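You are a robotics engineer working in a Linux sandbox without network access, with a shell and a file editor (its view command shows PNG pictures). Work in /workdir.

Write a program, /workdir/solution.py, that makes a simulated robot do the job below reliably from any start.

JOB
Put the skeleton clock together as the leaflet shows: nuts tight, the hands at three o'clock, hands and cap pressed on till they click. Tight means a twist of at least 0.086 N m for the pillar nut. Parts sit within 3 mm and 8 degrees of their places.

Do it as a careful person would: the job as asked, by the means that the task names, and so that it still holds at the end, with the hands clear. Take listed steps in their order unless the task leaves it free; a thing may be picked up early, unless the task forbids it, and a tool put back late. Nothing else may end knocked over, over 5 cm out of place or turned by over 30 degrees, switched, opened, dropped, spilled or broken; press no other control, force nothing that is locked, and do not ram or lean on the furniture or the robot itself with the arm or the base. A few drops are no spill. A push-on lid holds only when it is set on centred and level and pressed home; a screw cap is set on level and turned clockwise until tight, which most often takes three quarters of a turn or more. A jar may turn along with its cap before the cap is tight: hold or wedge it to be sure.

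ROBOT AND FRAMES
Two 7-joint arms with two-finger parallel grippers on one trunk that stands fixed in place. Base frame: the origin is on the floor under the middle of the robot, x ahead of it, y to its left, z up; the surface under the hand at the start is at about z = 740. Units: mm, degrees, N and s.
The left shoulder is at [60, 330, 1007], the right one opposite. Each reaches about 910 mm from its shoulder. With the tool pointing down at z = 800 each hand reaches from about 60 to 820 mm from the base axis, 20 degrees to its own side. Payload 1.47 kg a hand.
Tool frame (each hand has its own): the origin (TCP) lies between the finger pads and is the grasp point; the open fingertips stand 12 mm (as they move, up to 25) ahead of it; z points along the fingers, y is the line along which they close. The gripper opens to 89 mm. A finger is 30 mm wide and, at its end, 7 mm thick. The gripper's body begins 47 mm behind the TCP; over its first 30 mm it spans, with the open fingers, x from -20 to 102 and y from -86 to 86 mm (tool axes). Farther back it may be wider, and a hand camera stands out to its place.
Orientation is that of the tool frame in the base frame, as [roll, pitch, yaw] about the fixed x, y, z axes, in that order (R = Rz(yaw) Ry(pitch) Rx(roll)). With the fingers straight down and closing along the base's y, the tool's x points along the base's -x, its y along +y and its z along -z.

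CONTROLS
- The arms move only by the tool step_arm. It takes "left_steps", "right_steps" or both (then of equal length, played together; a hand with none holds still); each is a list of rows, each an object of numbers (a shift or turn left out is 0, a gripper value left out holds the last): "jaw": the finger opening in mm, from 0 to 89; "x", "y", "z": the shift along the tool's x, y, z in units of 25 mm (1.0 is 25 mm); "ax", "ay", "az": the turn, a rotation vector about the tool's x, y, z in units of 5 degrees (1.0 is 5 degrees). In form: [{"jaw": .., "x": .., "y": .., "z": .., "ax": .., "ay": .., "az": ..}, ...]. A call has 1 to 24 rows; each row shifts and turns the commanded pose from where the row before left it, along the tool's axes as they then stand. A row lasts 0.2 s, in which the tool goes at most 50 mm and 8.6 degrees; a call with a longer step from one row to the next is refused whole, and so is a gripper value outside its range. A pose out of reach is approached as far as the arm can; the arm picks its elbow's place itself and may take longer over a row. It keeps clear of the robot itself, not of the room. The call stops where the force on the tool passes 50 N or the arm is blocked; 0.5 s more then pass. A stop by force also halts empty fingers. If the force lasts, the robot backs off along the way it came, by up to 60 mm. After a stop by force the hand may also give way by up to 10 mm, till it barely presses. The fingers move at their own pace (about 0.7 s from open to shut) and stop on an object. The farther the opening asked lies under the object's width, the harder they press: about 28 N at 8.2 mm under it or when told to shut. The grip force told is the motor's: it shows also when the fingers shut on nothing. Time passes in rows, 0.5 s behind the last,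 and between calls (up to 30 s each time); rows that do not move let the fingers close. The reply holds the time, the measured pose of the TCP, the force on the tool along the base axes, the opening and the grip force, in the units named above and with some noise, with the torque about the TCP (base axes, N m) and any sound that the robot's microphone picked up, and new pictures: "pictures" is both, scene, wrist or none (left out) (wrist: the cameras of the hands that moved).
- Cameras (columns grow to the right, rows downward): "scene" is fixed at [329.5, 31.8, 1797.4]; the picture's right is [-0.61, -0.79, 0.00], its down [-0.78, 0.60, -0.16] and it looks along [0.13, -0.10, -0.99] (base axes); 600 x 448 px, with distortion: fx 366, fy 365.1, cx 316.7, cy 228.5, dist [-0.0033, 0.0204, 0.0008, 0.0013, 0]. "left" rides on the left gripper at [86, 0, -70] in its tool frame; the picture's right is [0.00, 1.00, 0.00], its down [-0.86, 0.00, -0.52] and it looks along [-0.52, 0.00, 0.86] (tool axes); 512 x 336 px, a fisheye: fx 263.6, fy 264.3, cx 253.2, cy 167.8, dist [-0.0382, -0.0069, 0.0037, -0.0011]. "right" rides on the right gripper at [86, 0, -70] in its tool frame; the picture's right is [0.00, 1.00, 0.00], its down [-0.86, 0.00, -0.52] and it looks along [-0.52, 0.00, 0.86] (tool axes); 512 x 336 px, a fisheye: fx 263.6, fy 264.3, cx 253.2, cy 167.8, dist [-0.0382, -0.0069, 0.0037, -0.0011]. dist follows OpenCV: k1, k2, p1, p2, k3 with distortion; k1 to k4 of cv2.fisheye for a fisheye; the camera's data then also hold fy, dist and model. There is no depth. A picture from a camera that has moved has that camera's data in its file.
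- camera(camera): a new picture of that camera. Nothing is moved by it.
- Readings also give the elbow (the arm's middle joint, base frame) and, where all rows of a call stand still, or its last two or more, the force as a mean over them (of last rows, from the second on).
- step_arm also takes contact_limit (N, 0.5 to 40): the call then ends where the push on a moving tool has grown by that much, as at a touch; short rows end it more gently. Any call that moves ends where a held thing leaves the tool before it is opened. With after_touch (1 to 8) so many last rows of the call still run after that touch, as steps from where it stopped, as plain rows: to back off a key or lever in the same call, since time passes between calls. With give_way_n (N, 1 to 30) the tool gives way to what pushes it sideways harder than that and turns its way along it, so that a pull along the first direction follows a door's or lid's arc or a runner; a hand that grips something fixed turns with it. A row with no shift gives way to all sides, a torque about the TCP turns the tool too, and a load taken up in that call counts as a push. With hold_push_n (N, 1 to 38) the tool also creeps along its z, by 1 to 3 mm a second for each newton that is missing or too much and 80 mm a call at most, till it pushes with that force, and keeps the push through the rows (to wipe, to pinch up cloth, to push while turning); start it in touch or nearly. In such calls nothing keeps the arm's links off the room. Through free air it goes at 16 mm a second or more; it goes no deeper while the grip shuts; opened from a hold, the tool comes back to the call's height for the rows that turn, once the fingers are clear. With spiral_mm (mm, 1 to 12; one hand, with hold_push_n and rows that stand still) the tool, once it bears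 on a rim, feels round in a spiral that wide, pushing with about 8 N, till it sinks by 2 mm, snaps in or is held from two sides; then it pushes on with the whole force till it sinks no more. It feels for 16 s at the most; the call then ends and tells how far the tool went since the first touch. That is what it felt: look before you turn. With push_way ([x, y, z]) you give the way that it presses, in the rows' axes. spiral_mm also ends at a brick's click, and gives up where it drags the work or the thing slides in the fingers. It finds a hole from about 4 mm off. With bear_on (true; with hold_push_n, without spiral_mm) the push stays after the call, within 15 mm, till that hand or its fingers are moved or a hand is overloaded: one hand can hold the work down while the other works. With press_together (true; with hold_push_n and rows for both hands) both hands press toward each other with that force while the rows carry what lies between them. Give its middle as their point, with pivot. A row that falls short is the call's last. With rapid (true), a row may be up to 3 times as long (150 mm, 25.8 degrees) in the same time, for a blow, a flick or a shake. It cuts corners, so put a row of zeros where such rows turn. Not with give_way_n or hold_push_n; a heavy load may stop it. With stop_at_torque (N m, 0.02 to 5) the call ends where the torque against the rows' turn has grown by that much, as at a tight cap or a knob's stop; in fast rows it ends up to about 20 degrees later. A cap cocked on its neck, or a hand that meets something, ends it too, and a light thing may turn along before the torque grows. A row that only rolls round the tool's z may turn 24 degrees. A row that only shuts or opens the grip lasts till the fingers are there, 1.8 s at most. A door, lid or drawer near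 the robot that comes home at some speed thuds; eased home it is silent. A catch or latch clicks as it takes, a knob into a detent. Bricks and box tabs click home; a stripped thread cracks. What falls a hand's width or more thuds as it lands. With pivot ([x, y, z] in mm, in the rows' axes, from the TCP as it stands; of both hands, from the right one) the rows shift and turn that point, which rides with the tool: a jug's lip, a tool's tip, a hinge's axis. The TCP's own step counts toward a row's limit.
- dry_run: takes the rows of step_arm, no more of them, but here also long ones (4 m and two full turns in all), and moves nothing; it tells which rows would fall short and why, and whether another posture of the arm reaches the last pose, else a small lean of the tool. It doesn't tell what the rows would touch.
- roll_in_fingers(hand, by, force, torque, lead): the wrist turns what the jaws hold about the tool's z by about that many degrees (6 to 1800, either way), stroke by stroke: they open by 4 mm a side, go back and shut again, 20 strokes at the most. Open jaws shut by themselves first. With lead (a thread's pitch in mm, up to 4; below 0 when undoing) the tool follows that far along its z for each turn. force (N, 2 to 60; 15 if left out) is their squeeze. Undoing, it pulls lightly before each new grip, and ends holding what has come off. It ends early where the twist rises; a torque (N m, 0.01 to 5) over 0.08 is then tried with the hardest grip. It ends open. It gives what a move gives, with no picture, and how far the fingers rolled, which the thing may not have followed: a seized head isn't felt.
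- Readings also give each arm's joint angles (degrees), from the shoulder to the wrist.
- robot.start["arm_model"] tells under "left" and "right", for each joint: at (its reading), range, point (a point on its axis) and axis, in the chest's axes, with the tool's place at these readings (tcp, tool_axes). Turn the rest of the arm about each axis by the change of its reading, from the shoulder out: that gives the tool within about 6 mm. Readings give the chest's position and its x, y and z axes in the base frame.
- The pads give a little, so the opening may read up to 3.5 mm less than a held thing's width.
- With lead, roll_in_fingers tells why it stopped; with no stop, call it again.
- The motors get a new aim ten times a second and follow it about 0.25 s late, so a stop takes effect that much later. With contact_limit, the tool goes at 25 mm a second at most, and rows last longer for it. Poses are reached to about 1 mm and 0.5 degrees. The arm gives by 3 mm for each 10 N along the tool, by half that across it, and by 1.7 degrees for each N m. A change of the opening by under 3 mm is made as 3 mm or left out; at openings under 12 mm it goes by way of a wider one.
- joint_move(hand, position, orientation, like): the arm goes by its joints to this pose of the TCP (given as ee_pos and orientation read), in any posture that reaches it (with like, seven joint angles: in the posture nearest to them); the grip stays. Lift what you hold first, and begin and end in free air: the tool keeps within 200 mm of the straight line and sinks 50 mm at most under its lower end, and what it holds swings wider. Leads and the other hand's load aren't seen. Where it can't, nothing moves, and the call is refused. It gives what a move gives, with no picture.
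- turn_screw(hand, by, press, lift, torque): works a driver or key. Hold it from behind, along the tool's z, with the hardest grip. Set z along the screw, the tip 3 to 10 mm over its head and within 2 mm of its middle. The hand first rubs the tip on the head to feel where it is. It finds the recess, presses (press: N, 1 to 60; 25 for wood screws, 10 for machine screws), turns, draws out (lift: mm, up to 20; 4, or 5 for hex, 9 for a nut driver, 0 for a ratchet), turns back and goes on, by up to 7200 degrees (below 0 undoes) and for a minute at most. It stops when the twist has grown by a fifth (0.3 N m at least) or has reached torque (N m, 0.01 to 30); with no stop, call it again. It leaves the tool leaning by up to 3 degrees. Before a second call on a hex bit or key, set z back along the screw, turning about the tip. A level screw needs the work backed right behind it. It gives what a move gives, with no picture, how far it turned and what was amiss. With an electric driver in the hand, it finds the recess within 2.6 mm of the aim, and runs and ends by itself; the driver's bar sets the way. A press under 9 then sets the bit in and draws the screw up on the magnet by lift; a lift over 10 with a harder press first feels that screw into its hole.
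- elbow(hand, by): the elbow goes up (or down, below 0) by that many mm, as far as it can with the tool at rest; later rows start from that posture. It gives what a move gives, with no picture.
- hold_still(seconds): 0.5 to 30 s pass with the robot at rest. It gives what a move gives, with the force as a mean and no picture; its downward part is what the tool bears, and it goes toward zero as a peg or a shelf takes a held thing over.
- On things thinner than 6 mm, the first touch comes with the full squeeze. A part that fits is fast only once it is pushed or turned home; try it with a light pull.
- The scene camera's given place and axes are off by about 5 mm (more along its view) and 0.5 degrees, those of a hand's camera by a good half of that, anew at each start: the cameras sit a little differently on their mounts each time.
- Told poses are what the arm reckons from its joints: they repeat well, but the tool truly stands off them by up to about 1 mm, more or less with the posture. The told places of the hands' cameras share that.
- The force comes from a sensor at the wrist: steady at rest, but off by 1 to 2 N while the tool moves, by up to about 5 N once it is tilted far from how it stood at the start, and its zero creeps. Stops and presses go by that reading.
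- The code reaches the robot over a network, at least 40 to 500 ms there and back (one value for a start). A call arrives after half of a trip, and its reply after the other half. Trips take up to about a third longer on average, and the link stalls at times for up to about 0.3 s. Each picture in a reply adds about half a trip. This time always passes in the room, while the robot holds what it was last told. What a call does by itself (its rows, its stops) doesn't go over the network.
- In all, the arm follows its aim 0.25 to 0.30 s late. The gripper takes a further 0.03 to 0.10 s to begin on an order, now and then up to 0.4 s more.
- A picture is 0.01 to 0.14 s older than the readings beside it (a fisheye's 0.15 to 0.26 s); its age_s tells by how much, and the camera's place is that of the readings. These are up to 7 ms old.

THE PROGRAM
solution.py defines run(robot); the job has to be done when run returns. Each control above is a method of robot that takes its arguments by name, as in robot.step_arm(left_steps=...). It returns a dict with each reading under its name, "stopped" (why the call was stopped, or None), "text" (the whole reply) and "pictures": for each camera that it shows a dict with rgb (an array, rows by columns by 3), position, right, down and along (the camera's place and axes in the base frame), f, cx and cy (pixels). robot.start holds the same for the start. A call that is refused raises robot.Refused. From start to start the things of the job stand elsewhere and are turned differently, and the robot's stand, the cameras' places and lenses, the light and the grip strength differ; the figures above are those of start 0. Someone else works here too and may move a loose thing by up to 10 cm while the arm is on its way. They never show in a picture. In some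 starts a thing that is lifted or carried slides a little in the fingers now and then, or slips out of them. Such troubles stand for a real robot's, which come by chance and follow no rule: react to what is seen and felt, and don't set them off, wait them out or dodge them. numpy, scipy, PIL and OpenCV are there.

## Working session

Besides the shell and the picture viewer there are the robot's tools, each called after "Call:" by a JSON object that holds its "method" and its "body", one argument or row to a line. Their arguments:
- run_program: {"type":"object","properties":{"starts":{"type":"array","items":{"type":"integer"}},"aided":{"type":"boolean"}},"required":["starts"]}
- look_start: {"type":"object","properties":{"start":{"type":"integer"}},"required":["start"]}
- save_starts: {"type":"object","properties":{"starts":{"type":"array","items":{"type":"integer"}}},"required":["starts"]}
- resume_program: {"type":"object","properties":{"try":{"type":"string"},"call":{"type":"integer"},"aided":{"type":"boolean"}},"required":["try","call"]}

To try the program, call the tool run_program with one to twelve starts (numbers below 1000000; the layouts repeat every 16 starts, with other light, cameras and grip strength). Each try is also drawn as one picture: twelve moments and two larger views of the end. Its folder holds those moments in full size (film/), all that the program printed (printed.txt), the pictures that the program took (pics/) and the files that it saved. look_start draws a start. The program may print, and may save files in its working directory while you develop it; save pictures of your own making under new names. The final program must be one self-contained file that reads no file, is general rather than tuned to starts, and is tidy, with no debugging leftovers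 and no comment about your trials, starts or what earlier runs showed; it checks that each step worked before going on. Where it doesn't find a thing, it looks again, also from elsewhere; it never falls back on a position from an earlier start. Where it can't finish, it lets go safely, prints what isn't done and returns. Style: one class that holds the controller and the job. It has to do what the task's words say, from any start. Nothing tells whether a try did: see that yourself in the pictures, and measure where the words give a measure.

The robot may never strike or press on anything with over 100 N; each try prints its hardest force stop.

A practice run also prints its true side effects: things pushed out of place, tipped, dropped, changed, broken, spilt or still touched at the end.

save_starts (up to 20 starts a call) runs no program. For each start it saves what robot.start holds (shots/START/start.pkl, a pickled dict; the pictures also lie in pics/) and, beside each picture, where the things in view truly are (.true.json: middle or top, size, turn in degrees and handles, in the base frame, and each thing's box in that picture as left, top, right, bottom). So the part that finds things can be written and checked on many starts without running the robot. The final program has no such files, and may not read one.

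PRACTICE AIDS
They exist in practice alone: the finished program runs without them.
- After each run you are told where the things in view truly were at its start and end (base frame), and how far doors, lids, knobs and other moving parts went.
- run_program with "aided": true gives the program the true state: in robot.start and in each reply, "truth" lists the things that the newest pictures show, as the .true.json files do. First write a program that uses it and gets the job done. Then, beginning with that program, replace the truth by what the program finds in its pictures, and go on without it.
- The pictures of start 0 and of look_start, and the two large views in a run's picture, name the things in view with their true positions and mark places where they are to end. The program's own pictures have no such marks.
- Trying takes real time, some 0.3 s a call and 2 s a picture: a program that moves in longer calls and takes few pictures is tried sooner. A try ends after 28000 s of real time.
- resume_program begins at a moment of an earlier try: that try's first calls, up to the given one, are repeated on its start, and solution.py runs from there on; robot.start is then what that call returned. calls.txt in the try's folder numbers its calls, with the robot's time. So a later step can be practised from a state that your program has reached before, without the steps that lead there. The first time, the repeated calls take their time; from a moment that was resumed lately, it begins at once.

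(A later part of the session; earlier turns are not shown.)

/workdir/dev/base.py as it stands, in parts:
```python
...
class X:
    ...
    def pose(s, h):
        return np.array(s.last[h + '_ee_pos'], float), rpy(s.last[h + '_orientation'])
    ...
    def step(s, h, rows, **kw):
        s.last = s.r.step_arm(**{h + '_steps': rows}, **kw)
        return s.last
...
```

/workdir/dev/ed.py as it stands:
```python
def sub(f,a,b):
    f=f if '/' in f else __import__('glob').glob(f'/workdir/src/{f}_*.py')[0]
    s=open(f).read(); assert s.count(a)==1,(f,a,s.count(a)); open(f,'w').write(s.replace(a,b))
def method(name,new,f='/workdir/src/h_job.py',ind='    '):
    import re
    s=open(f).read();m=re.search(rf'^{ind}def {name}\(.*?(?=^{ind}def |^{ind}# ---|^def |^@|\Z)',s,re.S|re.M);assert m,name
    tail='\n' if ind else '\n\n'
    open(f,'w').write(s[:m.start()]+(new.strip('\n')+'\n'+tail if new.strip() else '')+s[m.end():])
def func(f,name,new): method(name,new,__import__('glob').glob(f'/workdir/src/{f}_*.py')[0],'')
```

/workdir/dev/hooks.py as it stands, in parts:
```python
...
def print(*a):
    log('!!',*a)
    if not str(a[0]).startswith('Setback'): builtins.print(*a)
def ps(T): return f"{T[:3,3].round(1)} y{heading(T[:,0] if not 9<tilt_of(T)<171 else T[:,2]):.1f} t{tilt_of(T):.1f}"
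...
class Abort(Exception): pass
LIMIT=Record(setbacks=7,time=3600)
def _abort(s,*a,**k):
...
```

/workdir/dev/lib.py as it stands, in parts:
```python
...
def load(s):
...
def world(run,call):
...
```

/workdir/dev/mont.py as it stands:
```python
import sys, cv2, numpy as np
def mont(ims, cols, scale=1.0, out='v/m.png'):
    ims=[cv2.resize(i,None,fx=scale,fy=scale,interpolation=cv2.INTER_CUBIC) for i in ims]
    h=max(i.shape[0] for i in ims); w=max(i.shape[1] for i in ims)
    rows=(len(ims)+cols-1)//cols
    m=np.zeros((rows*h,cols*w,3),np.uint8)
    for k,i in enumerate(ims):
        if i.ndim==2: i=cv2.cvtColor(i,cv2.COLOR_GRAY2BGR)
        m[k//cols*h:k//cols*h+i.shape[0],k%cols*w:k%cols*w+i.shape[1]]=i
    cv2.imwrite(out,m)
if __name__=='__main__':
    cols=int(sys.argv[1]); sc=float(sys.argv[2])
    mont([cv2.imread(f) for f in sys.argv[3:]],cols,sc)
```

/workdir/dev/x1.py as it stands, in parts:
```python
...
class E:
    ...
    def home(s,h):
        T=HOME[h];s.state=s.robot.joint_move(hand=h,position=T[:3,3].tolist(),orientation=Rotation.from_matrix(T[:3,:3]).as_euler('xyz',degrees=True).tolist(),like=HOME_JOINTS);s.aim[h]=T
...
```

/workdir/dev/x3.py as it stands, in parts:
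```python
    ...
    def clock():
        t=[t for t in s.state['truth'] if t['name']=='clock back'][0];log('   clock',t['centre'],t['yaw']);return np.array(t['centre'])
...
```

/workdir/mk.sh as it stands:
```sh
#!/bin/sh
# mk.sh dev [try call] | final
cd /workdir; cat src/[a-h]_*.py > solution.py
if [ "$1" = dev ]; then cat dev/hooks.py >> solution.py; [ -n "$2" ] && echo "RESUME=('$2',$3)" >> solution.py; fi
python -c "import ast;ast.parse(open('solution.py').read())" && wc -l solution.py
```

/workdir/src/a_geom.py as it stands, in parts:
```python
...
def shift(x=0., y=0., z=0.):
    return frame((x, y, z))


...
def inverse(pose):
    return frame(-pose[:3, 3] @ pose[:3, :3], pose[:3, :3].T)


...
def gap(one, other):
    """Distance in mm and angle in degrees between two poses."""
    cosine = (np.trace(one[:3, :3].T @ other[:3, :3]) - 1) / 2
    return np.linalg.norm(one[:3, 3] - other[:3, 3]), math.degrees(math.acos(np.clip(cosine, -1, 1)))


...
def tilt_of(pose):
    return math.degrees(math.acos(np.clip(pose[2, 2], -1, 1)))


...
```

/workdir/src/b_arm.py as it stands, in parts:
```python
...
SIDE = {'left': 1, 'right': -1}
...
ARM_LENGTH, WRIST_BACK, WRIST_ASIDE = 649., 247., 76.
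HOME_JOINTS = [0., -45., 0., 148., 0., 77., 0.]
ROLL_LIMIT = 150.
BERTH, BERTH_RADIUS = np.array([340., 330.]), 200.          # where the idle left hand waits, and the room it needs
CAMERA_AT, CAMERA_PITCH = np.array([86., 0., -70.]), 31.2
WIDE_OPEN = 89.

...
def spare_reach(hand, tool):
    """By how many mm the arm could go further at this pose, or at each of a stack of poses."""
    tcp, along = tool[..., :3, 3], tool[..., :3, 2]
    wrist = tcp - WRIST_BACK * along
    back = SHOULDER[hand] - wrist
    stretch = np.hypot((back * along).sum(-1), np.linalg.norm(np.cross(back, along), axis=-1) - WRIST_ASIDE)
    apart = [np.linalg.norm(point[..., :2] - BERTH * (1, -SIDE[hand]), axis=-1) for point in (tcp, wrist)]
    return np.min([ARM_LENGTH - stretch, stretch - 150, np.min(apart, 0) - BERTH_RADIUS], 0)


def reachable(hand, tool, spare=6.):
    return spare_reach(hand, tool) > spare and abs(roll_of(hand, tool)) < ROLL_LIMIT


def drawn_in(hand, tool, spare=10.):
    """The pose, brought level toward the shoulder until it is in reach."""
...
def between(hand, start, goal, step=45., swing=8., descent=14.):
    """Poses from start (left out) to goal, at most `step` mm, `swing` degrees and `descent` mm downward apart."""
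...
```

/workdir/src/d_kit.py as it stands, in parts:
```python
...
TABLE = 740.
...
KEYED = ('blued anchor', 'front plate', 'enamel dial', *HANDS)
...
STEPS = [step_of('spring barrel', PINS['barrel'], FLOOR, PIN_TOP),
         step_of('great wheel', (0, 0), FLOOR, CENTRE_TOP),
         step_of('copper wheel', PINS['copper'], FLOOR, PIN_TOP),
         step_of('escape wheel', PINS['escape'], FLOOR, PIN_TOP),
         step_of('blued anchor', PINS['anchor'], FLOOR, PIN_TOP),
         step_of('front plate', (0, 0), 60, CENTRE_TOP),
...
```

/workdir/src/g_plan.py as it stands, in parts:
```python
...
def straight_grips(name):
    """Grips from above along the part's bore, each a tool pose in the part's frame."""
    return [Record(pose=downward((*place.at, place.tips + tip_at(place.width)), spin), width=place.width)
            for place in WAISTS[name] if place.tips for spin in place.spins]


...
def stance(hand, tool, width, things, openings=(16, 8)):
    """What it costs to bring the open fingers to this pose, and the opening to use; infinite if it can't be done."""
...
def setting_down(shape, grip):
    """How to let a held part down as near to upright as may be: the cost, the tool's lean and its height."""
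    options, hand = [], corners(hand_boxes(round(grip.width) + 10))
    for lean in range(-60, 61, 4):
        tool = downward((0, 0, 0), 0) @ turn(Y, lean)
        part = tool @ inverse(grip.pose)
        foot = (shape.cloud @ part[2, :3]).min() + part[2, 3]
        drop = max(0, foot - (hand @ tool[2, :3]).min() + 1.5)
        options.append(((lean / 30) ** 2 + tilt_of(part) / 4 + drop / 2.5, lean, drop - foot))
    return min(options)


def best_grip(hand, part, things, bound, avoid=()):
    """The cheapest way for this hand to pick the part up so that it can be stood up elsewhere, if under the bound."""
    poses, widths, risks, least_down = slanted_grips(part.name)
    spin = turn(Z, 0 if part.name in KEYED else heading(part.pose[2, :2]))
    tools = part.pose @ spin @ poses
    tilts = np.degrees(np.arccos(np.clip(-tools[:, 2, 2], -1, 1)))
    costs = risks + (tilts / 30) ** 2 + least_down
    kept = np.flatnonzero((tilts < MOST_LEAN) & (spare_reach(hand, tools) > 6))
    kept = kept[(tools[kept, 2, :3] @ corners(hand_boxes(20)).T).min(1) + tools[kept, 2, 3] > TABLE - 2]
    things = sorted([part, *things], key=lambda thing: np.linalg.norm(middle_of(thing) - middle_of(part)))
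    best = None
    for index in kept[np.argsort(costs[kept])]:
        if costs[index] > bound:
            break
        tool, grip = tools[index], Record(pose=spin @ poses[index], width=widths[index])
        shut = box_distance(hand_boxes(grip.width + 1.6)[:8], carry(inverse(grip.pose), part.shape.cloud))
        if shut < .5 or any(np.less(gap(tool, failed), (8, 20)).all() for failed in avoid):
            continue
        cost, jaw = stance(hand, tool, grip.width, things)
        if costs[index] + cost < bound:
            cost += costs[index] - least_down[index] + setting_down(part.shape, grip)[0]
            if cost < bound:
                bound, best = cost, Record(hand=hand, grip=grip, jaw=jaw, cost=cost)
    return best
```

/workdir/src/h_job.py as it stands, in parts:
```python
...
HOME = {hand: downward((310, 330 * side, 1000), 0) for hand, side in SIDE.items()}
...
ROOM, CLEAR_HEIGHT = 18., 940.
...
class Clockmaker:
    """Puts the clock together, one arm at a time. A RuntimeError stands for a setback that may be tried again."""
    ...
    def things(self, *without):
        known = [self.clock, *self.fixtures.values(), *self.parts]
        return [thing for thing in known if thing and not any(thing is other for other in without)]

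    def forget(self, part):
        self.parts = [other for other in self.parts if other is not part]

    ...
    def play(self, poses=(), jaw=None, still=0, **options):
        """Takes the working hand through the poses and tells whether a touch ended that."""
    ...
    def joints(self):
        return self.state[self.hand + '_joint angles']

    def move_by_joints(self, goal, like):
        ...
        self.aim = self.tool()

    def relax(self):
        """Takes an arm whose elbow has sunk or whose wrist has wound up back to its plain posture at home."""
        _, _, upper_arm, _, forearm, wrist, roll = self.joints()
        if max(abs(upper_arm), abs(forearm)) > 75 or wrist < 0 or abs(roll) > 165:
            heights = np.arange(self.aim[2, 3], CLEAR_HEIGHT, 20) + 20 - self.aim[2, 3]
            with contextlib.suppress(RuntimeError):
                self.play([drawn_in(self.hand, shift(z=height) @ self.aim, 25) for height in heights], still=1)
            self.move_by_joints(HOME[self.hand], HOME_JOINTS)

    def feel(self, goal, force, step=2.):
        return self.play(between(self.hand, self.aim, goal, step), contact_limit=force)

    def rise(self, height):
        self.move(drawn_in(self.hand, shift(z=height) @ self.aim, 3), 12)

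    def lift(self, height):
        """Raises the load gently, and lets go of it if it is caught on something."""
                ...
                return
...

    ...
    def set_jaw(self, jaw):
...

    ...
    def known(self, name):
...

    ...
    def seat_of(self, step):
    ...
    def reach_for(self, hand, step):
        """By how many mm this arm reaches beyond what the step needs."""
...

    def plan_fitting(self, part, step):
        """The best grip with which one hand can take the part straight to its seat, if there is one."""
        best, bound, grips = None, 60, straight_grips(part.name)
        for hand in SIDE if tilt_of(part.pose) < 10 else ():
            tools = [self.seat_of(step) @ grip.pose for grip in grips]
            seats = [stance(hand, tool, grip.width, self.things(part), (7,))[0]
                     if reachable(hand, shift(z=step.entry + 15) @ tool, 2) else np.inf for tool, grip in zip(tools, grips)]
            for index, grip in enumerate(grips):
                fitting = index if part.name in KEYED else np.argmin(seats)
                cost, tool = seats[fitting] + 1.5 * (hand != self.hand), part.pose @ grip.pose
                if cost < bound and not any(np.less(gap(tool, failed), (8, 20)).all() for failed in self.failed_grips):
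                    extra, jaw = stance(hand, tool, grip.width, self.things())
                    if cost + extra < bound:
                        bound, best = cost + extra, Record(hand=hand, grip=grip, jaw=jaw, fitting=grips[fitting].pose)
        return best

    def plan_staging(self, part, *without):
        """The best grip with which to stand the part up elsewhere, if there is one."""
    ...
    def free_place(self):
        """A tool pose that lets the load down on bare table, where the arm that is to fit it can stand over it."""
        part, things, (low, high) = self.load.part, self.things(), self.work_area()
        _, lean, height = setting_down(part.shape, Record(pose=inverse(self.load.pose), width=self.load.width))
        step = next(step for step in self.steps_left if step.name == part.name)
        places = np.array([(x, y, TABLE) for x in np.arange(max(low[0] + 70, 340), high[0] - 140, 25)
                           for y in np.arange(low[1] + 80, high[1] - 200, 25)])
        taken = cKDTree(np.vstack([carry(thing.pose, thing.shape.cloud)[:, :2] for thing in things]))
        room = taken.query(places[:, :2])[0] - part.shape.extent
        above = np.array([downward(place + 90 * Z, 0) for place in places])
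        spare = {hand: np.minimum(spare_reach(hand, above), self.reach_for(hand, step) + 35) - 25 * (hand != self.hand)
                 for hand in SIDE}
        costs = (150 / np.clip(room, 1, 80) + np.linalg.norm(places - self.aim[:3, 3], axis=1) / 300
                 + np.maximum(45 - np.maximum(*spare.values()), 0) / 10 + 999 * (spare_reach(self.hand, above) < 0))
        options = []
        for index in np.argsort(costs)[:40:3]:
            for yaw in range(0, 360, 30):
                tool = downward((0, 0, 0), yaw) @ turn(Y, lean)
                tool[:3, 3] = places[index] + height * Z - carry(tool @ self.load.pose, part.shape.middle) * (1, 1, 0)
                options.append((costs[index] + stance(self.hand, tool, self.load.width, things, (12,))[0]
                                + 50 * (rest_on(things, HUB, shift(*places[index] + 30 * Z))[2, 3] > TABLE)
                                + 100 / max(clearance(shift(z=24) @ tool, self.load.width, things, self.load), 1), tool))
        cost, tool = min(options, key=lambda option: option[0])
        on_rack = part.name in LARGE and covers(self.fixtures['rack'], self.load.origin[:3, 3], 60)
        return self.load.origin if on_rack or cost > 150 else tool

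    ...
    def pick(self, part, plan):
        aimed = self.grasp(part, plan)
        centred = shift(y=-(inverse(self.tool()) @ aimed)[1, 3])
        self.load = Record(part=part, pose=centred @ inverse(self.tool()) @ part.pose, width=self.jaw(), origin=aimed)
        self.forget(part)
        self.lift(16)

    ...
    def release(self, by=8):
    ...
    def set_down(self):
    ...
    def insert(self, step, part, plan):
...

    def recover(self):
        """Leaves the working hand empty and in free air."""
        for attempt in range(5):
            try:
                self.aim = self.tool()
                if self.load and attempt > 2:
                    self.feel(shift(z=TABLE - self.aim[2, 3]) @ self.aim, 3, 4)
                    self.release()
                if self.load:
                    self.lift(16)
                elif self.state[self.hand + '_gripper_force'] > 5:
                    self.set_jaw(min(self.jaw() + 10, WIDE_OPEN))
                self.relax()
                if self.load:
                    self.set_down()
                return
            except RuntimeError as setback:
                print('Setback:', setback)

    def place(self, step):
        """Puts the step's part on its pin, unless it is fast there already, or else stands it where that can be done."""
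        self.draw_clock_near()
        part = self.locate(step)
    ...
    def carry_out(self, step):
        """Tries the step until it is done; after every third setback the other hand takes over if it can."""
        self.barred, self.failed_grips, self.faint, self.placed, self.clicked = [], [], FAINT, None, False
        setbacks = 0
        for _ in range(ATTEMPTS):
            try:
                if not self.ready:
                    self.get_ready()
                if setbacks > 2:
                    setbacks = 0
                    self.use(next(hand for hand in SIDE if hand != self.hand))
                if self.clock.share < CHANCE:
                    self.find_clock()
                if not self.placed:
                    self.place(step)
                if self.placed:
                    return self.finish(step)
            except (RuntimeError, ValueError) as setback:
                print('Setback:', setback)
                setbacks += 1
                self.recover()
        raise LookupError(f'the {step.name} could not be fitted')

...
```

```bash
cd /workdir; cat src/f_search.py
```

```text
# ---------------------------------------------------------------- searching

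EDGE_WAYS = 8
TILTS = (14, 28, 43, 57, 73, 90, 107, 123, 137, 155, 180)
CHANCE, FAINT, SURE = .3, .34, .56          # shares of a thing's edges that are found


def merit_of(result):
    return (result.share - CHANCE) * math.sqrt(result.length)


def chart(view, centre, half, pitch, others=()):
    """The view redrawn from above on the level plane through `centre`; rows run along x, columns along y."""
    x, y = (np.arange(-round(size / pitch), round(size / pitch) + 1) * pitch for size in half)
    grid = centre + x[:, None, None] * X + y[:, None] * Y
    coarse = cv2.resize(grid, None, fx=.25, fy=.25)
    seen = in_sight(view, coarse.reshape(-1, 3), others).reshape(coarse.shape[:2]).astype(np.float32)
    source = cv2.GaussianBlur(view.image, (0, 0), pitch / 2.5) if pitch > 1.5 else view.image
    return Record(image=cv2.remap(source, project(view, grid).astype(np.float32), None, cv2.INTER_LINEAR),
                  seen=cv2.resize(seen, grid.shape[1::-1]) > .9, eye=view.pose[:3, 3], grid=grid, pitch=pitch)


def overview(views, centre, half, pitch, others=()):
    """One chart blended from many views, each counting most right under its camera."""
    if not views:
        raise RuntimeError('the place could not be looked at')
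    total, weights = 0., 0.
    for view in views:
        part = chart(view, centre, half, pitch, others)
        weight = part.seen * cv2.blur(part.seen * 1., (9, 9)) ** 4 * (np.linalg.norm(part.grid - part.eye, axis=2) / 200) ** -20
        total, weights = total + part.image * weight[..., None], weights + weight
    return Record(image=(total / (weights[..., None] + 1e-30)).astype(np.float32), seen=weights > 0,
                  eye=centre + 1e5 * Z, grid=part.grid, pitch=pitch)


def slopes(image):
    return [cv2.Sobel(image, -1, 1 - axis, axis) / 8 for axis in (1, 0)]


def evidence(sheet):
    """Per direction of its normal: how much likelier than chance an edge runs through each cell of the chart."""
    along_x, along_y = slopes(sheet.image)
    steep = np.array([np.linalg.norm(cos * along_x + sin * along_y, axis=2)
                      for cos, sin in (polar(1, 180 * k / EDGE_WAYS) for k in range(EDGE_WAYS))])
    strength = np.maximum(steep - .7 * np.roll(steep, EDGE_WAYS // 2, 0), 0) ** 2
    return ((strength / (strength + .1 ** 2) - CHANCE) * sheet.seen).astype(np.float32)


def sweep(shape, poses, sheets, reach, count, lifts=(0,), apart=7, keyed=True):
    """Slides each pose over the charts by up to `reach` cells, also lifted; gives the likeliest few."""
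    size = np.multiply(reach, 2) + 1
    scores, totals = np.zeros((len(poses), len(lifts), *size), np.float32), np.ones(len(poses))
    for sheet in sheets:
        if not hasattr(sheet, 'evidence'):
            sheet.evidence = evidence(sheet)
        corner, eye = sheet.grid[0, 0], sheet.eye
        sight = carry(poses[0], shape.middle) - eye
        offsets = np.rint(np.outer(lifts, sight[:2] / -sight[2]) / sheet.pitch).clip(-8, 8).astype(int)
        least = offsets.min(0)
        windows = np.lib.stride_tricks.sliding_window_view(sheet.evidence, size + offsets.max(0) - least, (1, 2))
        points, tangents, lengths = outline(shape, np.einsum('nji,nj->ni', poses[:, :3, :3], eye - poses[:, :3, 3]))
        rays = points @ poses[:, :3, :3].transpose(0, 2, 1) + poses[:, None, :3, 3] - eye
        tangents = tangents @ poses[:, :3, :3].transpose(0, 2, 1)
        tangents = tangents - rays * tangents[..., 2:] / rays[..., 2:]
        cells = (eye - corner + rays * (corner[2] - eye[2]) / rays[..., 2:])[..., :2] / sheet.pitch
        cells = np.rint(cells).astype(int) - reach + least
        ways = np.rint(np.arctan2(-tangents[..., 0], tangents[..., 1]) / math.pi * EDGE_WAYS).astype(int) % EDGE_WAYS
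        lengths = lengths * np.linalg.norm(tangents, axis=2) * ((cells >= 0) & (cells < windows.shape[1:3])).all(2)
        for score, way, cell, length in zip(scores, ways, cells, lengths.astype(np.float32)):
            used = length > 0
            found = np.tensordot(length[used], windows[way[used], cell[used, 0], cell[used, 1]], 1)
            score += [found[i:i + size[0], j:j + size[1]] for i, j in offsets - least]
        totals += lengths.sum(1)
    best = scores.reshape(len(poses), -1).max(1) / np.sqrt(totals)
    guesses, left = [], best.copy()
    while len(guesses) < count and left.max() > -np.inf:
        index = left.argmax()
        cosines = (poses[:, :3, :3] * poses[index, :3, :3]).sum(1)
        left[(cosines.min(1) if keyed else cosines[:, 2]) > polar(1, apart)[0]] = -np.inf
        lift, *cell = np.unravel_index(scores[index].argmax(), scores[index].shape)
        guesses.append(Record(pose=shift(*(np.subtract(cell, reach) * sheets[0].pitch), lifts[lift]) @ poses[index],
                              score=best[index]))
    return guesses


def views_of(views, point, count, others=()):
    """The nearest views that show the point."""
    around = point + np.array([[0, 0, 0], [15, 0, 0], [-15, 0, 0], [0, 15, 0], [0, -15, 0]])
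    shown = [view for view in views if in_sight(view, around, others).sum() > 3]
    return sorted(shown, key=lambda view: np.linalg.norm(view.pose[:3, 3] - point))[:count]


def rest_on(things, shape, pose):
    """The pose, lowered or raised a little until the shape rests on the table or on one of the things."""
    points = carry(pose, shape.cloud)
    ground = np.full(len(points), TABLE)
    for thing in things:
        apart = np.linalg.norm((middle_of(thing) - points.mean(0))[:2])
        if tilt_of(thing.pose) < 12 and apart < thing.shape.extent + shape.extent:
            tops, broad = thing.shape.high + thing.pose[2, 3], thing.shape.radii[:, 0] > 3
            under = (off_plan(thing.shape, carry(inverse(thing.pose), points)) < -1) & broad & (tops < points[:, 2:] + 6)
            ground = np.maximum(ground, (under * tops).max(1))
    return shift(z=(ground - points[:, 2]).max()) @ pose


def thing_of(name, shape, pose):
    return Record(name=name, shape=shape, pose=pose, share=1., length=0.)


def find_large(name, shape, height, yaws, sheet, views, others, spread=STANDING, count=4):
    """The best fit of a large flat thing anywhere on the overview, which then no longer shows it."""
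    centre = sheet.grid.mean((0, 1)) * (1, 1, 0) + height * Z
    poses = np.array([shift(*centre) @ turn(Z, yaw) @ shift(*shape.middle * (-1, -1, 0)) for yaw in yaws])
    reach = np.array(sheet.seen.shape) // 2 - int(shape.extent * .9 / sheet.pitch)
    fits = [fit(shape, guess.pose, views_of(views, carry(guess.pose, shape.middle), 5), spread, others, WIDE_SPANS)
            for guess in sweep(shape, poses, [sheet], reach, count)]
    best = max(fits, key=merit_of)
    best.name, best.shape = name, shape
    covered = off_plan(shape, carry(inverse(best.pose), sheet.grid.reshape(-1, 3))).min(1) < 5
    covered = covered.reshape(sheet.seen.shape)
    sheet.seen, sheet.evidence = sheet.seen & ~covered, sheet.evidence * ~covered
    return best


def turned_clock(clock, views, others):
    """The clock's pose, out of the eight that its outline allows."""
    views = views_of(views, clock.pose[:3, 3], 5)
    return max((fit(clock.shape, clock.pose @ turn(Z, yaw), views, STANDING, others, (4, 3, 2, 1.4))
                for yaw in range(0, 360, 45)), key=merit_of).pose


def turned_dial(pose, views):
    """The dial's pose, turned to where its three holes show as dark dots."""
    yaws = np.arange(0, 360, .5)
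    dots = np.array([carry(pose @ turn(Z, yaw), [(*at, 8.2) for at in DIAL_POSTS]) for yaw in yaws]).reshape(-1, 3)
    samples = dots[:, None] + np.vstack([np.zeros(3), 4.5 * ring_of(4.5, 3)[0]]) @ pose[:3, :3].T
    depths, counts = np.zeros(len(dots)), np.zeros(len(dots))
    for view in views:
        levels = cv2.remap(view.image, project(view, samples).astype(np.float32), None, cv2.INTER_LINEAR).mean(2)
        seen = in_sight(view, dots)
        depths, counts = depths + seen * (levels[:, 1:].min(1) - levels[:, 0]), counts + seen
    return pose @ turn(Z, yaws[(depths / (counts + .01)).reshape(-1, 3).sum(1).argmax()])


def paleness(image):
    colours = np.exp(image / LOG_GAIN) - LOG_FLOOR
    return colours.min(-1) / (colours.max(-1) + 25)


def find_leaflet(views):
    """The leaflet, as the sloping band that is palest against what lies before and beside it."""
    ys, slope, best = np.arange(-600, 601, 5), turn(Y, -LEAFLET_SLOPE), (-np.inf,)
    across = np.r_[-np.ones(8) / 16, np.ones(87) / 87, -np.ones(8) / 16]
    for x in range(600, 1050, 5):
        points = np.vstack([[(x - 5, y, TABLE) for y in ys],
                            carry(shift(x, 0, TABLE) @ slope, [(up, y, 0) for up in (3, 8, 30, 60, 90) for y in ys])])
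        total, count = np.zeros(len(points)), 1e-3
        for view in views:
            if -60 < x - view.pose[0, 3] < 270:
                seen = in_sight(view, points)
                image = cv2.remap(view.image, project(view, points[None]).astype(np.float32), None, cv2.INTER_LINEAR)
                total, count = total + np.where(seen, paleness(image[0]), 0), count + seen
        before, *bands = np.reshape(total / count, (-1, len(ys)))
        scores = (np.convolve(np.mean(bands, 0), across, 'same')
                  + np.convolve(np.mean(bands[:2], 0) - before, np.maximum(across, 0), 'same'))
        best = max(best, (scores.max(), x, ys[scores.argmax()]))
    guess = shift(*best[1:], TABLE) @ slope
    result = fit(LEAFLET, guess, views_of(views, guess[:3, 3], 8), np.r_[5, 6, .2, .002, .002, .04], (), WIDE_SPANS)
    return thing_of('leaflet', LEAFLET, result.pose)


def busy_spots(views, centre, half, things):
    """Places on the level through `centre` where edges of several directions meet, the busiest first."""
    sheet = overview(views, centre, half, 2, things)
    clear = cv2.erode(sheet.seen.astype(np.uint8), np.ones((5, 5)))[..., None]
    along_x, along_y = (slope * clear for slope in slopes(sheet.image))
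    xx, yy, xy = (cv2.GaussianBlur((a * b).sum(2), (0, 0), 3)
                  for a, b in ((along_x, along_x), (along_y, along_y), (along_x, along_y)))
    busy = np.sqrt(np.maximum((xx + yy) / 2 - np.hypot((xx - yy) / 2, xy), 0))
    peaks = (busy == cv2.dilate(busy, np.ones((9, 9)))) & (busy > .05)
    return list(sheet.grid[peaks][np.argsort(-busy[peaks])])


def attitudes(name, tipped):
    """The ways in which a small part may stand, or else lie, each centred near the middle of its bore."""
    shape = SHAPES[name]
    headings = np.linspace(0, 360, int(np.clip(1.5 * shape.extent, 16, 60)), endpoint=False)
    if not tipped:
        ways = [(yaw, 0, 0) for yaw in (headings if name in KEYED else [0])]
    elif name in HANDS:
        ways = [(yaw, tilt, spin - HANDS[name]) for yaw in headings for tilt in (30, 60, 90, 120, 180) for spin in (90, -90)]
    else:
        tilts = {'centre cap': (30, 90, 180), NUT: TILTS[:6]}.get(name, TILTS)
        ways = [(yaw, tilt, spin) for yaw in headings[::1 + (name in KEYED)] for tilt in tilts
                for spin in (range(0, 360, 45) if name in KEYED else [0])]
    poses = np.tile(np.eye(4), (len(ways), 1, 1))
    poses[:, :3, :3] = Rotation.from_euler('ZYZ', ways, degrees=True).as_matrix()
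    poses[:, :3, 3] = -poses[:, :3, :3] @ (shape.middle * (.4, .4, 1))
    return poses


def share_of(shape, pose, views, others):
    """The share of the shape's edges that the views show, each view being allowed a little slack."""
    singles = [fit(shape, pose, [view], VIEW_SLACK, others, (1.4, 1)) for view in views]
    return sum(single.share * single.length for single in singles) / (sum(single.length for single in singles) + 1e-9)


def turned_over(nut):
    """The other pose that a nut may have, since its two faces look alike."""
    return nut.pose @ shift(z=nut.shape.high.max()) @ turn(X, 180)


def settle(name, guess, views, others, tipped):
    """Fits a loose part. Its share drops for what is unlikely: lying, standing on its head, resting on nothing."""
    shape = SHAPES[name]
    result = fit(shape, guess, views, TIPPED if tipped else STANDING, others)
    pose = result.pose
    if tipped and tilt_of(pose) < 9 and name in SMALL:
        return settle(name, rest_on(others, shape, upright(pose)), views, others, False)
    sunk = TABLE - carry(pose, shape.cloud)[:, 2].min()
    if tipped and sunk > 1.2:
        pose = fit(shape, shift(z=sunk - .8) @ pose, views, RESTING, others, (2, 1.4, 1)).pose
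    share = share_of(shape, pose, views, others)
    if name in HANDS:
        share = min(share, share_of(HUB, pose, views, others) + (-.08 if tipped else .05))
    share -= .03 * max(abs(rest_on(others, shape, pose)[2, 3] - pose[2, 3]) - 3, 0)
    share -= .03 * (tilt_of(pose) > 9) + .05 * (tilt_of(pose) > 150)
    return Record(name=name, shape=shape, pose=pose, share=share, length=result.length)


def settle_large(part, views, others):
    """Fits the plate or the dial near where it is thought to be, and rests it on what lies under it."""
    views = views_of(views, middle_of(part), 5)
    result = fit(part.shape, part.pose, views, LOOSE, others, WIDE_SPANS)
    pose = upright(result.pose) if tilt_of(result.pose) < 2.5 else result.pose
    if part.name == 'enamel dial':
        pose = turned_dial(pose, views)
    rested = rest_on(others, part.shape, pose)
    pose = rested if gap(rested, pose)[0] < 4 else pose
    return Record(name=part.name, shape=part.shape, pose=pose, share=result.share, length=result.length)


def guesses_at(spot, names, views, others, tipped, count):
    """Rough poses of the named parts near the spot, standing or else tipped."""
    views, guesses = views_of(views, spot, 4, others), []
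    sheets = [chart(view, spot, (100, 100), 1.25, others) for view in views]
    ground = max(rest_on(others, HUB, shift(*spot))[2, 3], spot[2] - 10)
    for name in names if views else ():
        shape, poses = SHAPES[name], attitudes(name, tipped)
        poses[:, :2, 3] += spot[:2]
        poses[:, 2, 3] = ground - (poses[:, 2, :3] @ shape.cloud.T).min(1)
        lifts = (0, 4, 8) if ground < TABLE + 4 else (4, 0, -4, -8)
        for guess in sweep(shape, poses, sheets, (15, 15), count, lifts, 15, name in KEYED):
            guesses.append(Record(name=name, score=guess.score, views=views,
                                  pose=guess.pose if tipped else rest_on(others, shape, guess.pose)))
    return guesses


def identify(names, spots, views, others, tipped):
    """Fits of the named parts from their likeliest rough poses at the spots."""
    guesses = [guess for spot in spots for guess in guesses_at(spot, names, views, others, tipped, 5 if tipped else 1)]
    tried = {name: [] for name in names}
    for guess in sorted(guesses, key=lambda guess: -guess.score):
        earlier = tried[guess.name]
        if len(earlier) < (12 if tipped else 7) and not any(np.less(gap(guess.pose, pose), (3, 10)).all() for pose in earlier):
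            earlier.append(guess.pose)
            yield settle(guess.name, guess.pose, guess.views, others, tipped)


def overlap(one, other, margin):
    """The share of one thing that lies within the other, grown by the margin."""
    return (distance_to(other.shape, carry(inverse(other.pose) @ one.pose, one.shape.cloud)) < margin).mean()


def clash(part, other):
    """Whether the part would take up the same room as the other thing."""
    if other.name == 'clock':
        return overlap(part, other, -.8) > .1
    return other.name in SMALL and max(overlap(part, other, 1.5), overlap(other, part, 1.5)) > .2


def covers(thing, spot, margin):
    return np.linalg.norm(carry(thing.pose, thing.shape.cloud)[:, :2] - spot[:2], axis=1).min() < margin


def search(names, spots, views, others, barred, faint, earlier=None):
    """Those of the named parts that are found at the spots; `barred` holds finds that have proved false.

    An earlier find is put to the test against all other ways of standing and lying."""
    wanted, found = list(names), []
    fits = [settle(earlier.name, earlier.pose, views, others, tilt_of(earlier.pose) > 9)] if earlier else []
    for tipped in (False, True):
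        fits += identify(sorted(set(wanted)), spots, views, others + found, tipped)
        for result in sorted(fits, key=merit_of, reverse=True):
            good = result.share > faint if tipped else not earlier and (result.share > SURE or merit_of(result) > 6)
            rivals = found + others + [false for false in barred if false.name == result.name]
            if good and result.name in wanted and not any(clash(result, rival) for rival in rivals):
                found.append(result)
                wanted.remove(result.name)
        spots = [spot for spot in spots if wanted and not any(covers(part, spot, 9) for part in found)]
    return found
```

```bash
cd /workdir; cp -r src /tmp/src_021; cat > /tmp/e1.py <<'EOF'
import sys; sys.path.insert(0,'dev')
from ed import *
sub('b',"BERTH, BERTH_RADIUS = np.array([340., 330.]), 200.          # where the idle left hand waits, and the room it needs\n",
"BERTH, BERTH_RADIUS = np.array([340., 330.]), 200.          # where the idle left hand waits, and the room it needs\nTRUNK_FRONT = 225.          # the wrist stays ahead of this\n")
sub('b',"return np.min([ARM_LENGTH - stretch, stretch - 150, np.min(apart, 0) - BERTH_RADIUS], 0)",
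"return np.min([ARM_LENGTH - stretch, stretch - 150, np.min(apart, 0) - BERTH_RADIUS, wrist[..., 0] - TRUNK_FRONT], 0)")
sub('g',"tilt_of(part) / 4 + drop / 2.5, lean","tilt_of(part) / 4 + drop / 2.5 + max(drop - 4, 0), lean")
method('relax','''
    def relax(self):
        """Takes an arm whose elbow has sunk or whose wrist has wound up back to its plain posture at home."""
        _, _, upper_arm, _, forearm, wrist, roll = self.joints()
        if max(abs(upper_arm), abs(forearm)) > 75 or wrist < 0 or abs(roll) > 165:
            heights = np.arange(self.aim[2, 3], CLEAR_HEIGHT, 20) + 20 - self.aim[2, 3]
            with contextlib.suppress(RuntimeError):
                self.play([drawn_in(self.hand, shift(z=height) @ self.aim, 25) for height in heights], still=1)
            try:
                self.move_by_joints(HOME[self.hand], HOME_JOINTS)
            except RuntimeError:
                with contextlib.suppress(RuntimeError):
                    self.play(between(self.hand, self.aim, HOME[self.hand]), still=1)
                self.move_by_joints(HOME[self.hand], HOME_JOINTS)
''')
method('plan_fitting','''
    def seat_costs(self, hand, step, things):
        """What it costs this hand to put the step's part on its seat, with each of its straight grips."""
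        tools = [(self.seat_of(step) @ grip.pose, grip.width) for grip in straight_grips(step.name)]
        return [stance(hand, tool, width, things, (7,))[0]
                if reachable(hand, shift(z=step.entry + 15) @ tool, 2) else np.inf for tool, width in tools]

    def plan_fitting(self, part, step):
        """The best grip with which one hand can take the part straight to its seat, if there is one."""
        best, bound, grips = None, 60, straight_grips(part.name)
        for hand in SIDE if tilt_of(part.pose) < 10 else ():
            seats = self.seat_costs(hand, step, self.things(part))
            for index, grip in enumerate(grips):
                fitting = index if part.name in KEYED else np.argmin(seats)
                cost, tool = seats[fitting] + 1.5 * (hand != self.hand), part.pose @ grip.pose
                if cost < bound and not tried_before(tool, self.failed_grips):
                    extra, jaw = stance(hand, tool, grip.width, self.things())
                    if cost + extra < bound:
                        bound, best = cost + extra, Record(hand=hand, grip=grip, jaw=jaw, fitting=grips[fitting].pose)
        return best
''')
sub('g',"if shut < .5 or any(np.less(gap(tool, failed), (8, 20)).all() for failed in avoid):","if shut < .5 or tried_before(tool, avoid):")
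sub('g',"def best_grip(",'''def tried_before(tool, tried):
    return any(np.less(gap(tool, other), (8, 20)).all() for other in tried)


def best_grip(''')
sub('h','''        spare = {hand: np.minimum(spare_reach(hand, above), self.reach_for(hand, step) + 35) - 25 * (hand != self.hand)
                 for hand in SIDE}
        costs = (150 / np.clip(room, 1, 80) + np.linalg.norm(places - self.aim[:3, 3], axis=1) / 300
                 + np.maximum(45 - np.maximum(*spare.values()), 0) / 10 + 999 * (spare_reach(self.hand, above) < 0))
''','''        fitters = [hand for hand in SIDE if min(self.seat_costs(hand, step, things)) < 30] or SIDE
        spare = np.max([spare_reach(hand, above) - 25 * (hand != self.hand) for hand in fitters], 0)
        away = np.linalg.norm((places - self.load.origin[:3, 3])[:, :2], axis=1)
        costs = (150 / np.clip(room, 1, 80) + away / 300 + 3 * (away < 80) * self.load.stood
                 + np.maximum(45 - spare, 0) / 10 + 999 * (spare_reach(self.hand, above) < 0))
''')
sub('h',"self.load = Record(part=part, pose=centred @ inverse(self.tool()) @ part.pose, width=self.jaw(), origin=aimed)",
"self.load = Record(part=part, pose=centred @ inverse(self.tool()) @ part.pose, width=self.jaw(), origin=aimed,\n                           stood=tilt_of(part.pose) < 10)")
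method('recover','''
    def recover(self):
        """Leaves the working hand empty and in free air; a load that can't be taken to a free place is let down here."""
        for attempt in range(6):
            try:
                self.aim = self.tool()
                if self.load and attempt > 2:
                    with contextlib.suppress(RuntimeError):
                        self.feel(shift(z=TABLE - self.aim[2, 3]) @ self.aim, 3, 4)
                    if self.load:
                        self.release()
                if self.load:
                    self.lift(16)
                elif self.state[self.hand + '_gripper_force'] > 5:
                    self.set_jaw(min(self.jaw() + 10, WIDE_OPEN))
                self.relax()
                if self.load:
                    self.set_down()
                return
            except RuntimeError as setback:
                print('Setback:', setback)
''')
EOF
python /tmp/e1.py; ./mk.sh dev; grep -n "^== \|!!\|place \|grasp .* w " runs/021_start10/log.txt | cut -c1-220 | head -40; cat dev/lib.py
```

```text
1927 solution.py
30:== pillar nut [c72 t139 cpu27]
33:  grasp pillar nut right w 20.0 jaw 36.0 tilt 60 roll -10 cost 33.3
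36:  place [425.5 -50.7 759.4] y-120.1 t84.1 tool tilt 36 roll 17
37:== pillar nut [c90 t201 cpu32]
40:  grasp pillar nut left w 20 jaw 36 tilt 0 roll -2 cost 0.0
import glob,pickle,sys,time,json
sys.path.insert(0,'/workdir/dev')
for f in sorted(glob.glob('/workdir/src/[a-g]_*.py')): exec(compile(open(f).read(),f,'exec'))
from mont import mont
np.set_printoptions(precision=2,suppress=True,linewidth=170)
def oldviews(path,tag=None,hand=None):
    out=[]
    for p in pickle.load(open(path,'rb')):
        if p['hand']=='scene' or (tag and p['tag']!=tag) or (hand and p['hand']!=hand): continue
        v=view_from(p,frame(p['tcp'],p['R']),p['jaw'],np.eye(4)); v.p=p; v.hand=p['hand']; out.append(v)
    return out
def overlay(v,items,sc=3,pad=8,others=(),crop=True):
    im=cv2.resize(v.p['rgb'][...,::-1],None,fx=sc,fy=sc,interpolation=cv2.INTER_CUBIC);U=[]
    for shape,pose in items:
        P,u,n,L=expected_edges(v,shape,pose,others)
        if not len(u): continue
        off,w=nearest_edges(v,u,n,1);U.append(u)
        for a,ww in zip((u+.5)*sc-.5,w): cv2.circle(im,tuple(a.round().astype(int)),1 if sc>2 else 0,(0,255,0) if ww>.3 else (0,0,255),-1)
    if crop and U:
        u=np.vstack(U);lo=np.maximum((u.min(0)-pad)*sc,0).astype(int);hi=((u.max(0)+pad)*sc).astype(int);im=im[lo[1]:hi[1],lo[0]:hi[0]]
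    return im[::-1,::-1].copy()
def fitto(im,w,h):
    s=min(w/im.shape[1],h/im.shape[0]);return cv2.resize(im,None,fx=s,fy=s,interpolation=cv2.INTER_AREA if s<1 else cv2.INTER_CUBIC)
def true_pose(t):
    sh=CLOCK if t['name']=='clock back' else SHAPES[t['name']]
    R=turn(Z,t['yaw']);p=np.array(t['centre'])-R[:3,:3]@sh.middle
    if not t['tilt']: p[2]=t['foot_top_z'][0]
    return frame(p,R[:3,:3])
STARTS=[0,1,4,5,6,7,8,9,10,12,13,15]
def load(s):
    A=oldviews(f'/workdir/runs/010_start{s}/shots.pkl');T={}
    for h in SIDE:
        V=[v for v in A if v.hand==h and v.p['tag']=='clock'];t=[t for v in V for t in v.p['truth'] if t['name']=='clock back'][0]
        pose,m=calibrate([Record(shape=CLOCK,pose=true_pose(t))],V,np.eye(4),(6,4,3,2,2,1.4,1.4,1,1))
        W=[v for v in A if v.hand==h and v.p['tag'] in('clock','survey') and np.linalg.norm(v.told[:3,3]-pose[0][:3,3])<360];pose,m=calibrate([Record(shape=CLOCK,pose=true_pose(t))],W,m,(2,1.4,1,1))
        for v in A:
            if v.hand==h: v.pose=v.told@m
    for v in A:
        v.tag=v.p['tag']
        for t in v.p['truth']: T[(t['name'],)+tuple(np.round(np.array(t['centre'])/1))]=t
    L=[]
    for t in T.values():
        if not any(u['name']==t['name'] and np.linalg.norm(np.subtract(u['centre'],t['centre']))<5 for u in L): L.append(t)
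    return A,L
def cached(s):
    import os
    f=f'/tmp/c{s}.pkl'
    if not os.path.exists(f):
        A,L=load(s)
        for v in A: v.image=None
        pickle.dump((A,L),open(f,'wb'))
    A,L=pickle.load(open(f,'rb'))
    for v in A: v.image=contrast_of(v.p['rgb'])
    return A,L
def crop(v,c,half,n=150):
    c=np.array(c,float);d=unit(c-v.pose[:3,3]);u=unit(np.cross(d,X));w=np.cross(d,u);a=np.linspace(-half,half,n)
    return cv2.remap(v.p['rgb'][...,::-1],project(v,c+a[None,:,None]*u+a[:,None,None]*w).astype(np.float32),None,cv2.INTER_CUBIC)
def shots(run):
    out=[];f=open(f'/workdir/runs/{run}/shots.pkl','rb')
    while True:
        try: p=pickle.load(f)
        except EOFError: return out
        out.append(p)
def V(p):
    p=dict(p);p['rgb']=cv2.imdecode(p['png'],1)
    v=view_from(p,frame(p['tcp'],p['R']),p['jaw'],p['mount']);v.p=p;v.hand=p['hand'];v.call=p['call'];return v
def views_at(run,a,b): return [V(p) for p in shots(run) if a<=p['call']<=b]
def world(run,call):
    f=open(f'/workdir/runs/{run}/states.pkl','rb');best=None
    while True:
        try: c,d=pickle.load(f)
        except EOFError: break
        if c<=call: best=d
    w=Record(**best);S={**SHAPES,'peg board':PEG_BOARD,'rack':RACK,'leaflet':LEAFLET,'clock':CLOCK}
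    w.things=[w.clock,*w.fixtures.values(),*w.parts]
    for p in w.things+w.barred: p.shape=S[p.name]
    for st in STEPS[:len(STEPS)-len(w.steps_left)]: w.clock.shape=joined(w.clock.shape,SHAPES[st.name],st.seat[:3,3])
    return w
def ps(T): return f"{T[:3,3].round(1)} y{heading(T[:,0] if tilt_of(T)<9 else T[:,2]):.1f} t{tilt_of(T):.1f}"
```

```bash
cd /workdir; cat > /tmp/e2.py <<'EOF'
import sys; sys.path.insert(0,'dev')
from ed import *
sub('h',"except (RuntimeError, ValueError) as setback:","except (RuntimeError, ValueError, cv2.error) as setback:")
EOF
python /tmp/e2.py; sed -i 's/LIMIT=Record(setbacks=7,time=3600)/LIMIT=Record(setbacks=9,time=3800)/' dev/hooks.py; ./mk.sh dev
export OMP_NUM_THREADS=1; cat > /tmp/t1.py <<'EOF'
import sys,os; os.chdir('/workdir/dev'); sys.path.insert(0,'.')
from lib import *
exec(open('/workdir/src/h_job.py').read())
w=world('021_start3',1100)
s=Clockmaker.__new__(Clockmaker);vars(s).update({k:v for k,v in vars(w).items() if k!='things'});s.steps_left=STEPS[4:];s.placed=None
part=s.known('blued anchor')[0];print(ps(part.pose),s.hand,ps(s.clock.pose))
t=time.time();print(s.plan_fitting(part,STEPS[4]),time.time()-t)
for h in SIDE: print(h,np.round(s.seat_costs(h,STEPS[4],s.things(part)),1))
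pl=s.plan_staging(part);tool=part.pose@pl.grip.pose;s.hand=pl.hand;s.aim=tool;s.forget(part)
s.load=Record(part=part,pose=inverse(pl.grip.pose),width=12,origin=tool,stood=True)
t=time.time();r=s.free_place();print(ps(r@s.load.pose),time.time()-t)
part.pose=r@s.load.pose;s.parts.append(part);p=s.plan_fitting(part,STEPS[4]);print(p and p.hand)
EOF
python /tmp/t1.py
```

```text
1927 solution.py
[ 644.3 -354.4  740. ] y14.8 t0.0 right [619.   48.1 740.2] y-92.2 t0.2
None 0.06956744194030762
left [ inf  inf  inf  inf  1.1  1.1  1.2  3.7 14.7  2.2  1.7  6.8  inf  inf  inf  inf  inf  inf  inf  5.2 15.9  2.9  1.9  6.6]
right [inf inf inf inf inf inf inf inf inf inf inf inf inf inf inf inf inf inf inf inf inf inf inf inf]
[419.5 -56.3 740. ] y45.0 t0.0 0.3558793067932129
left
```

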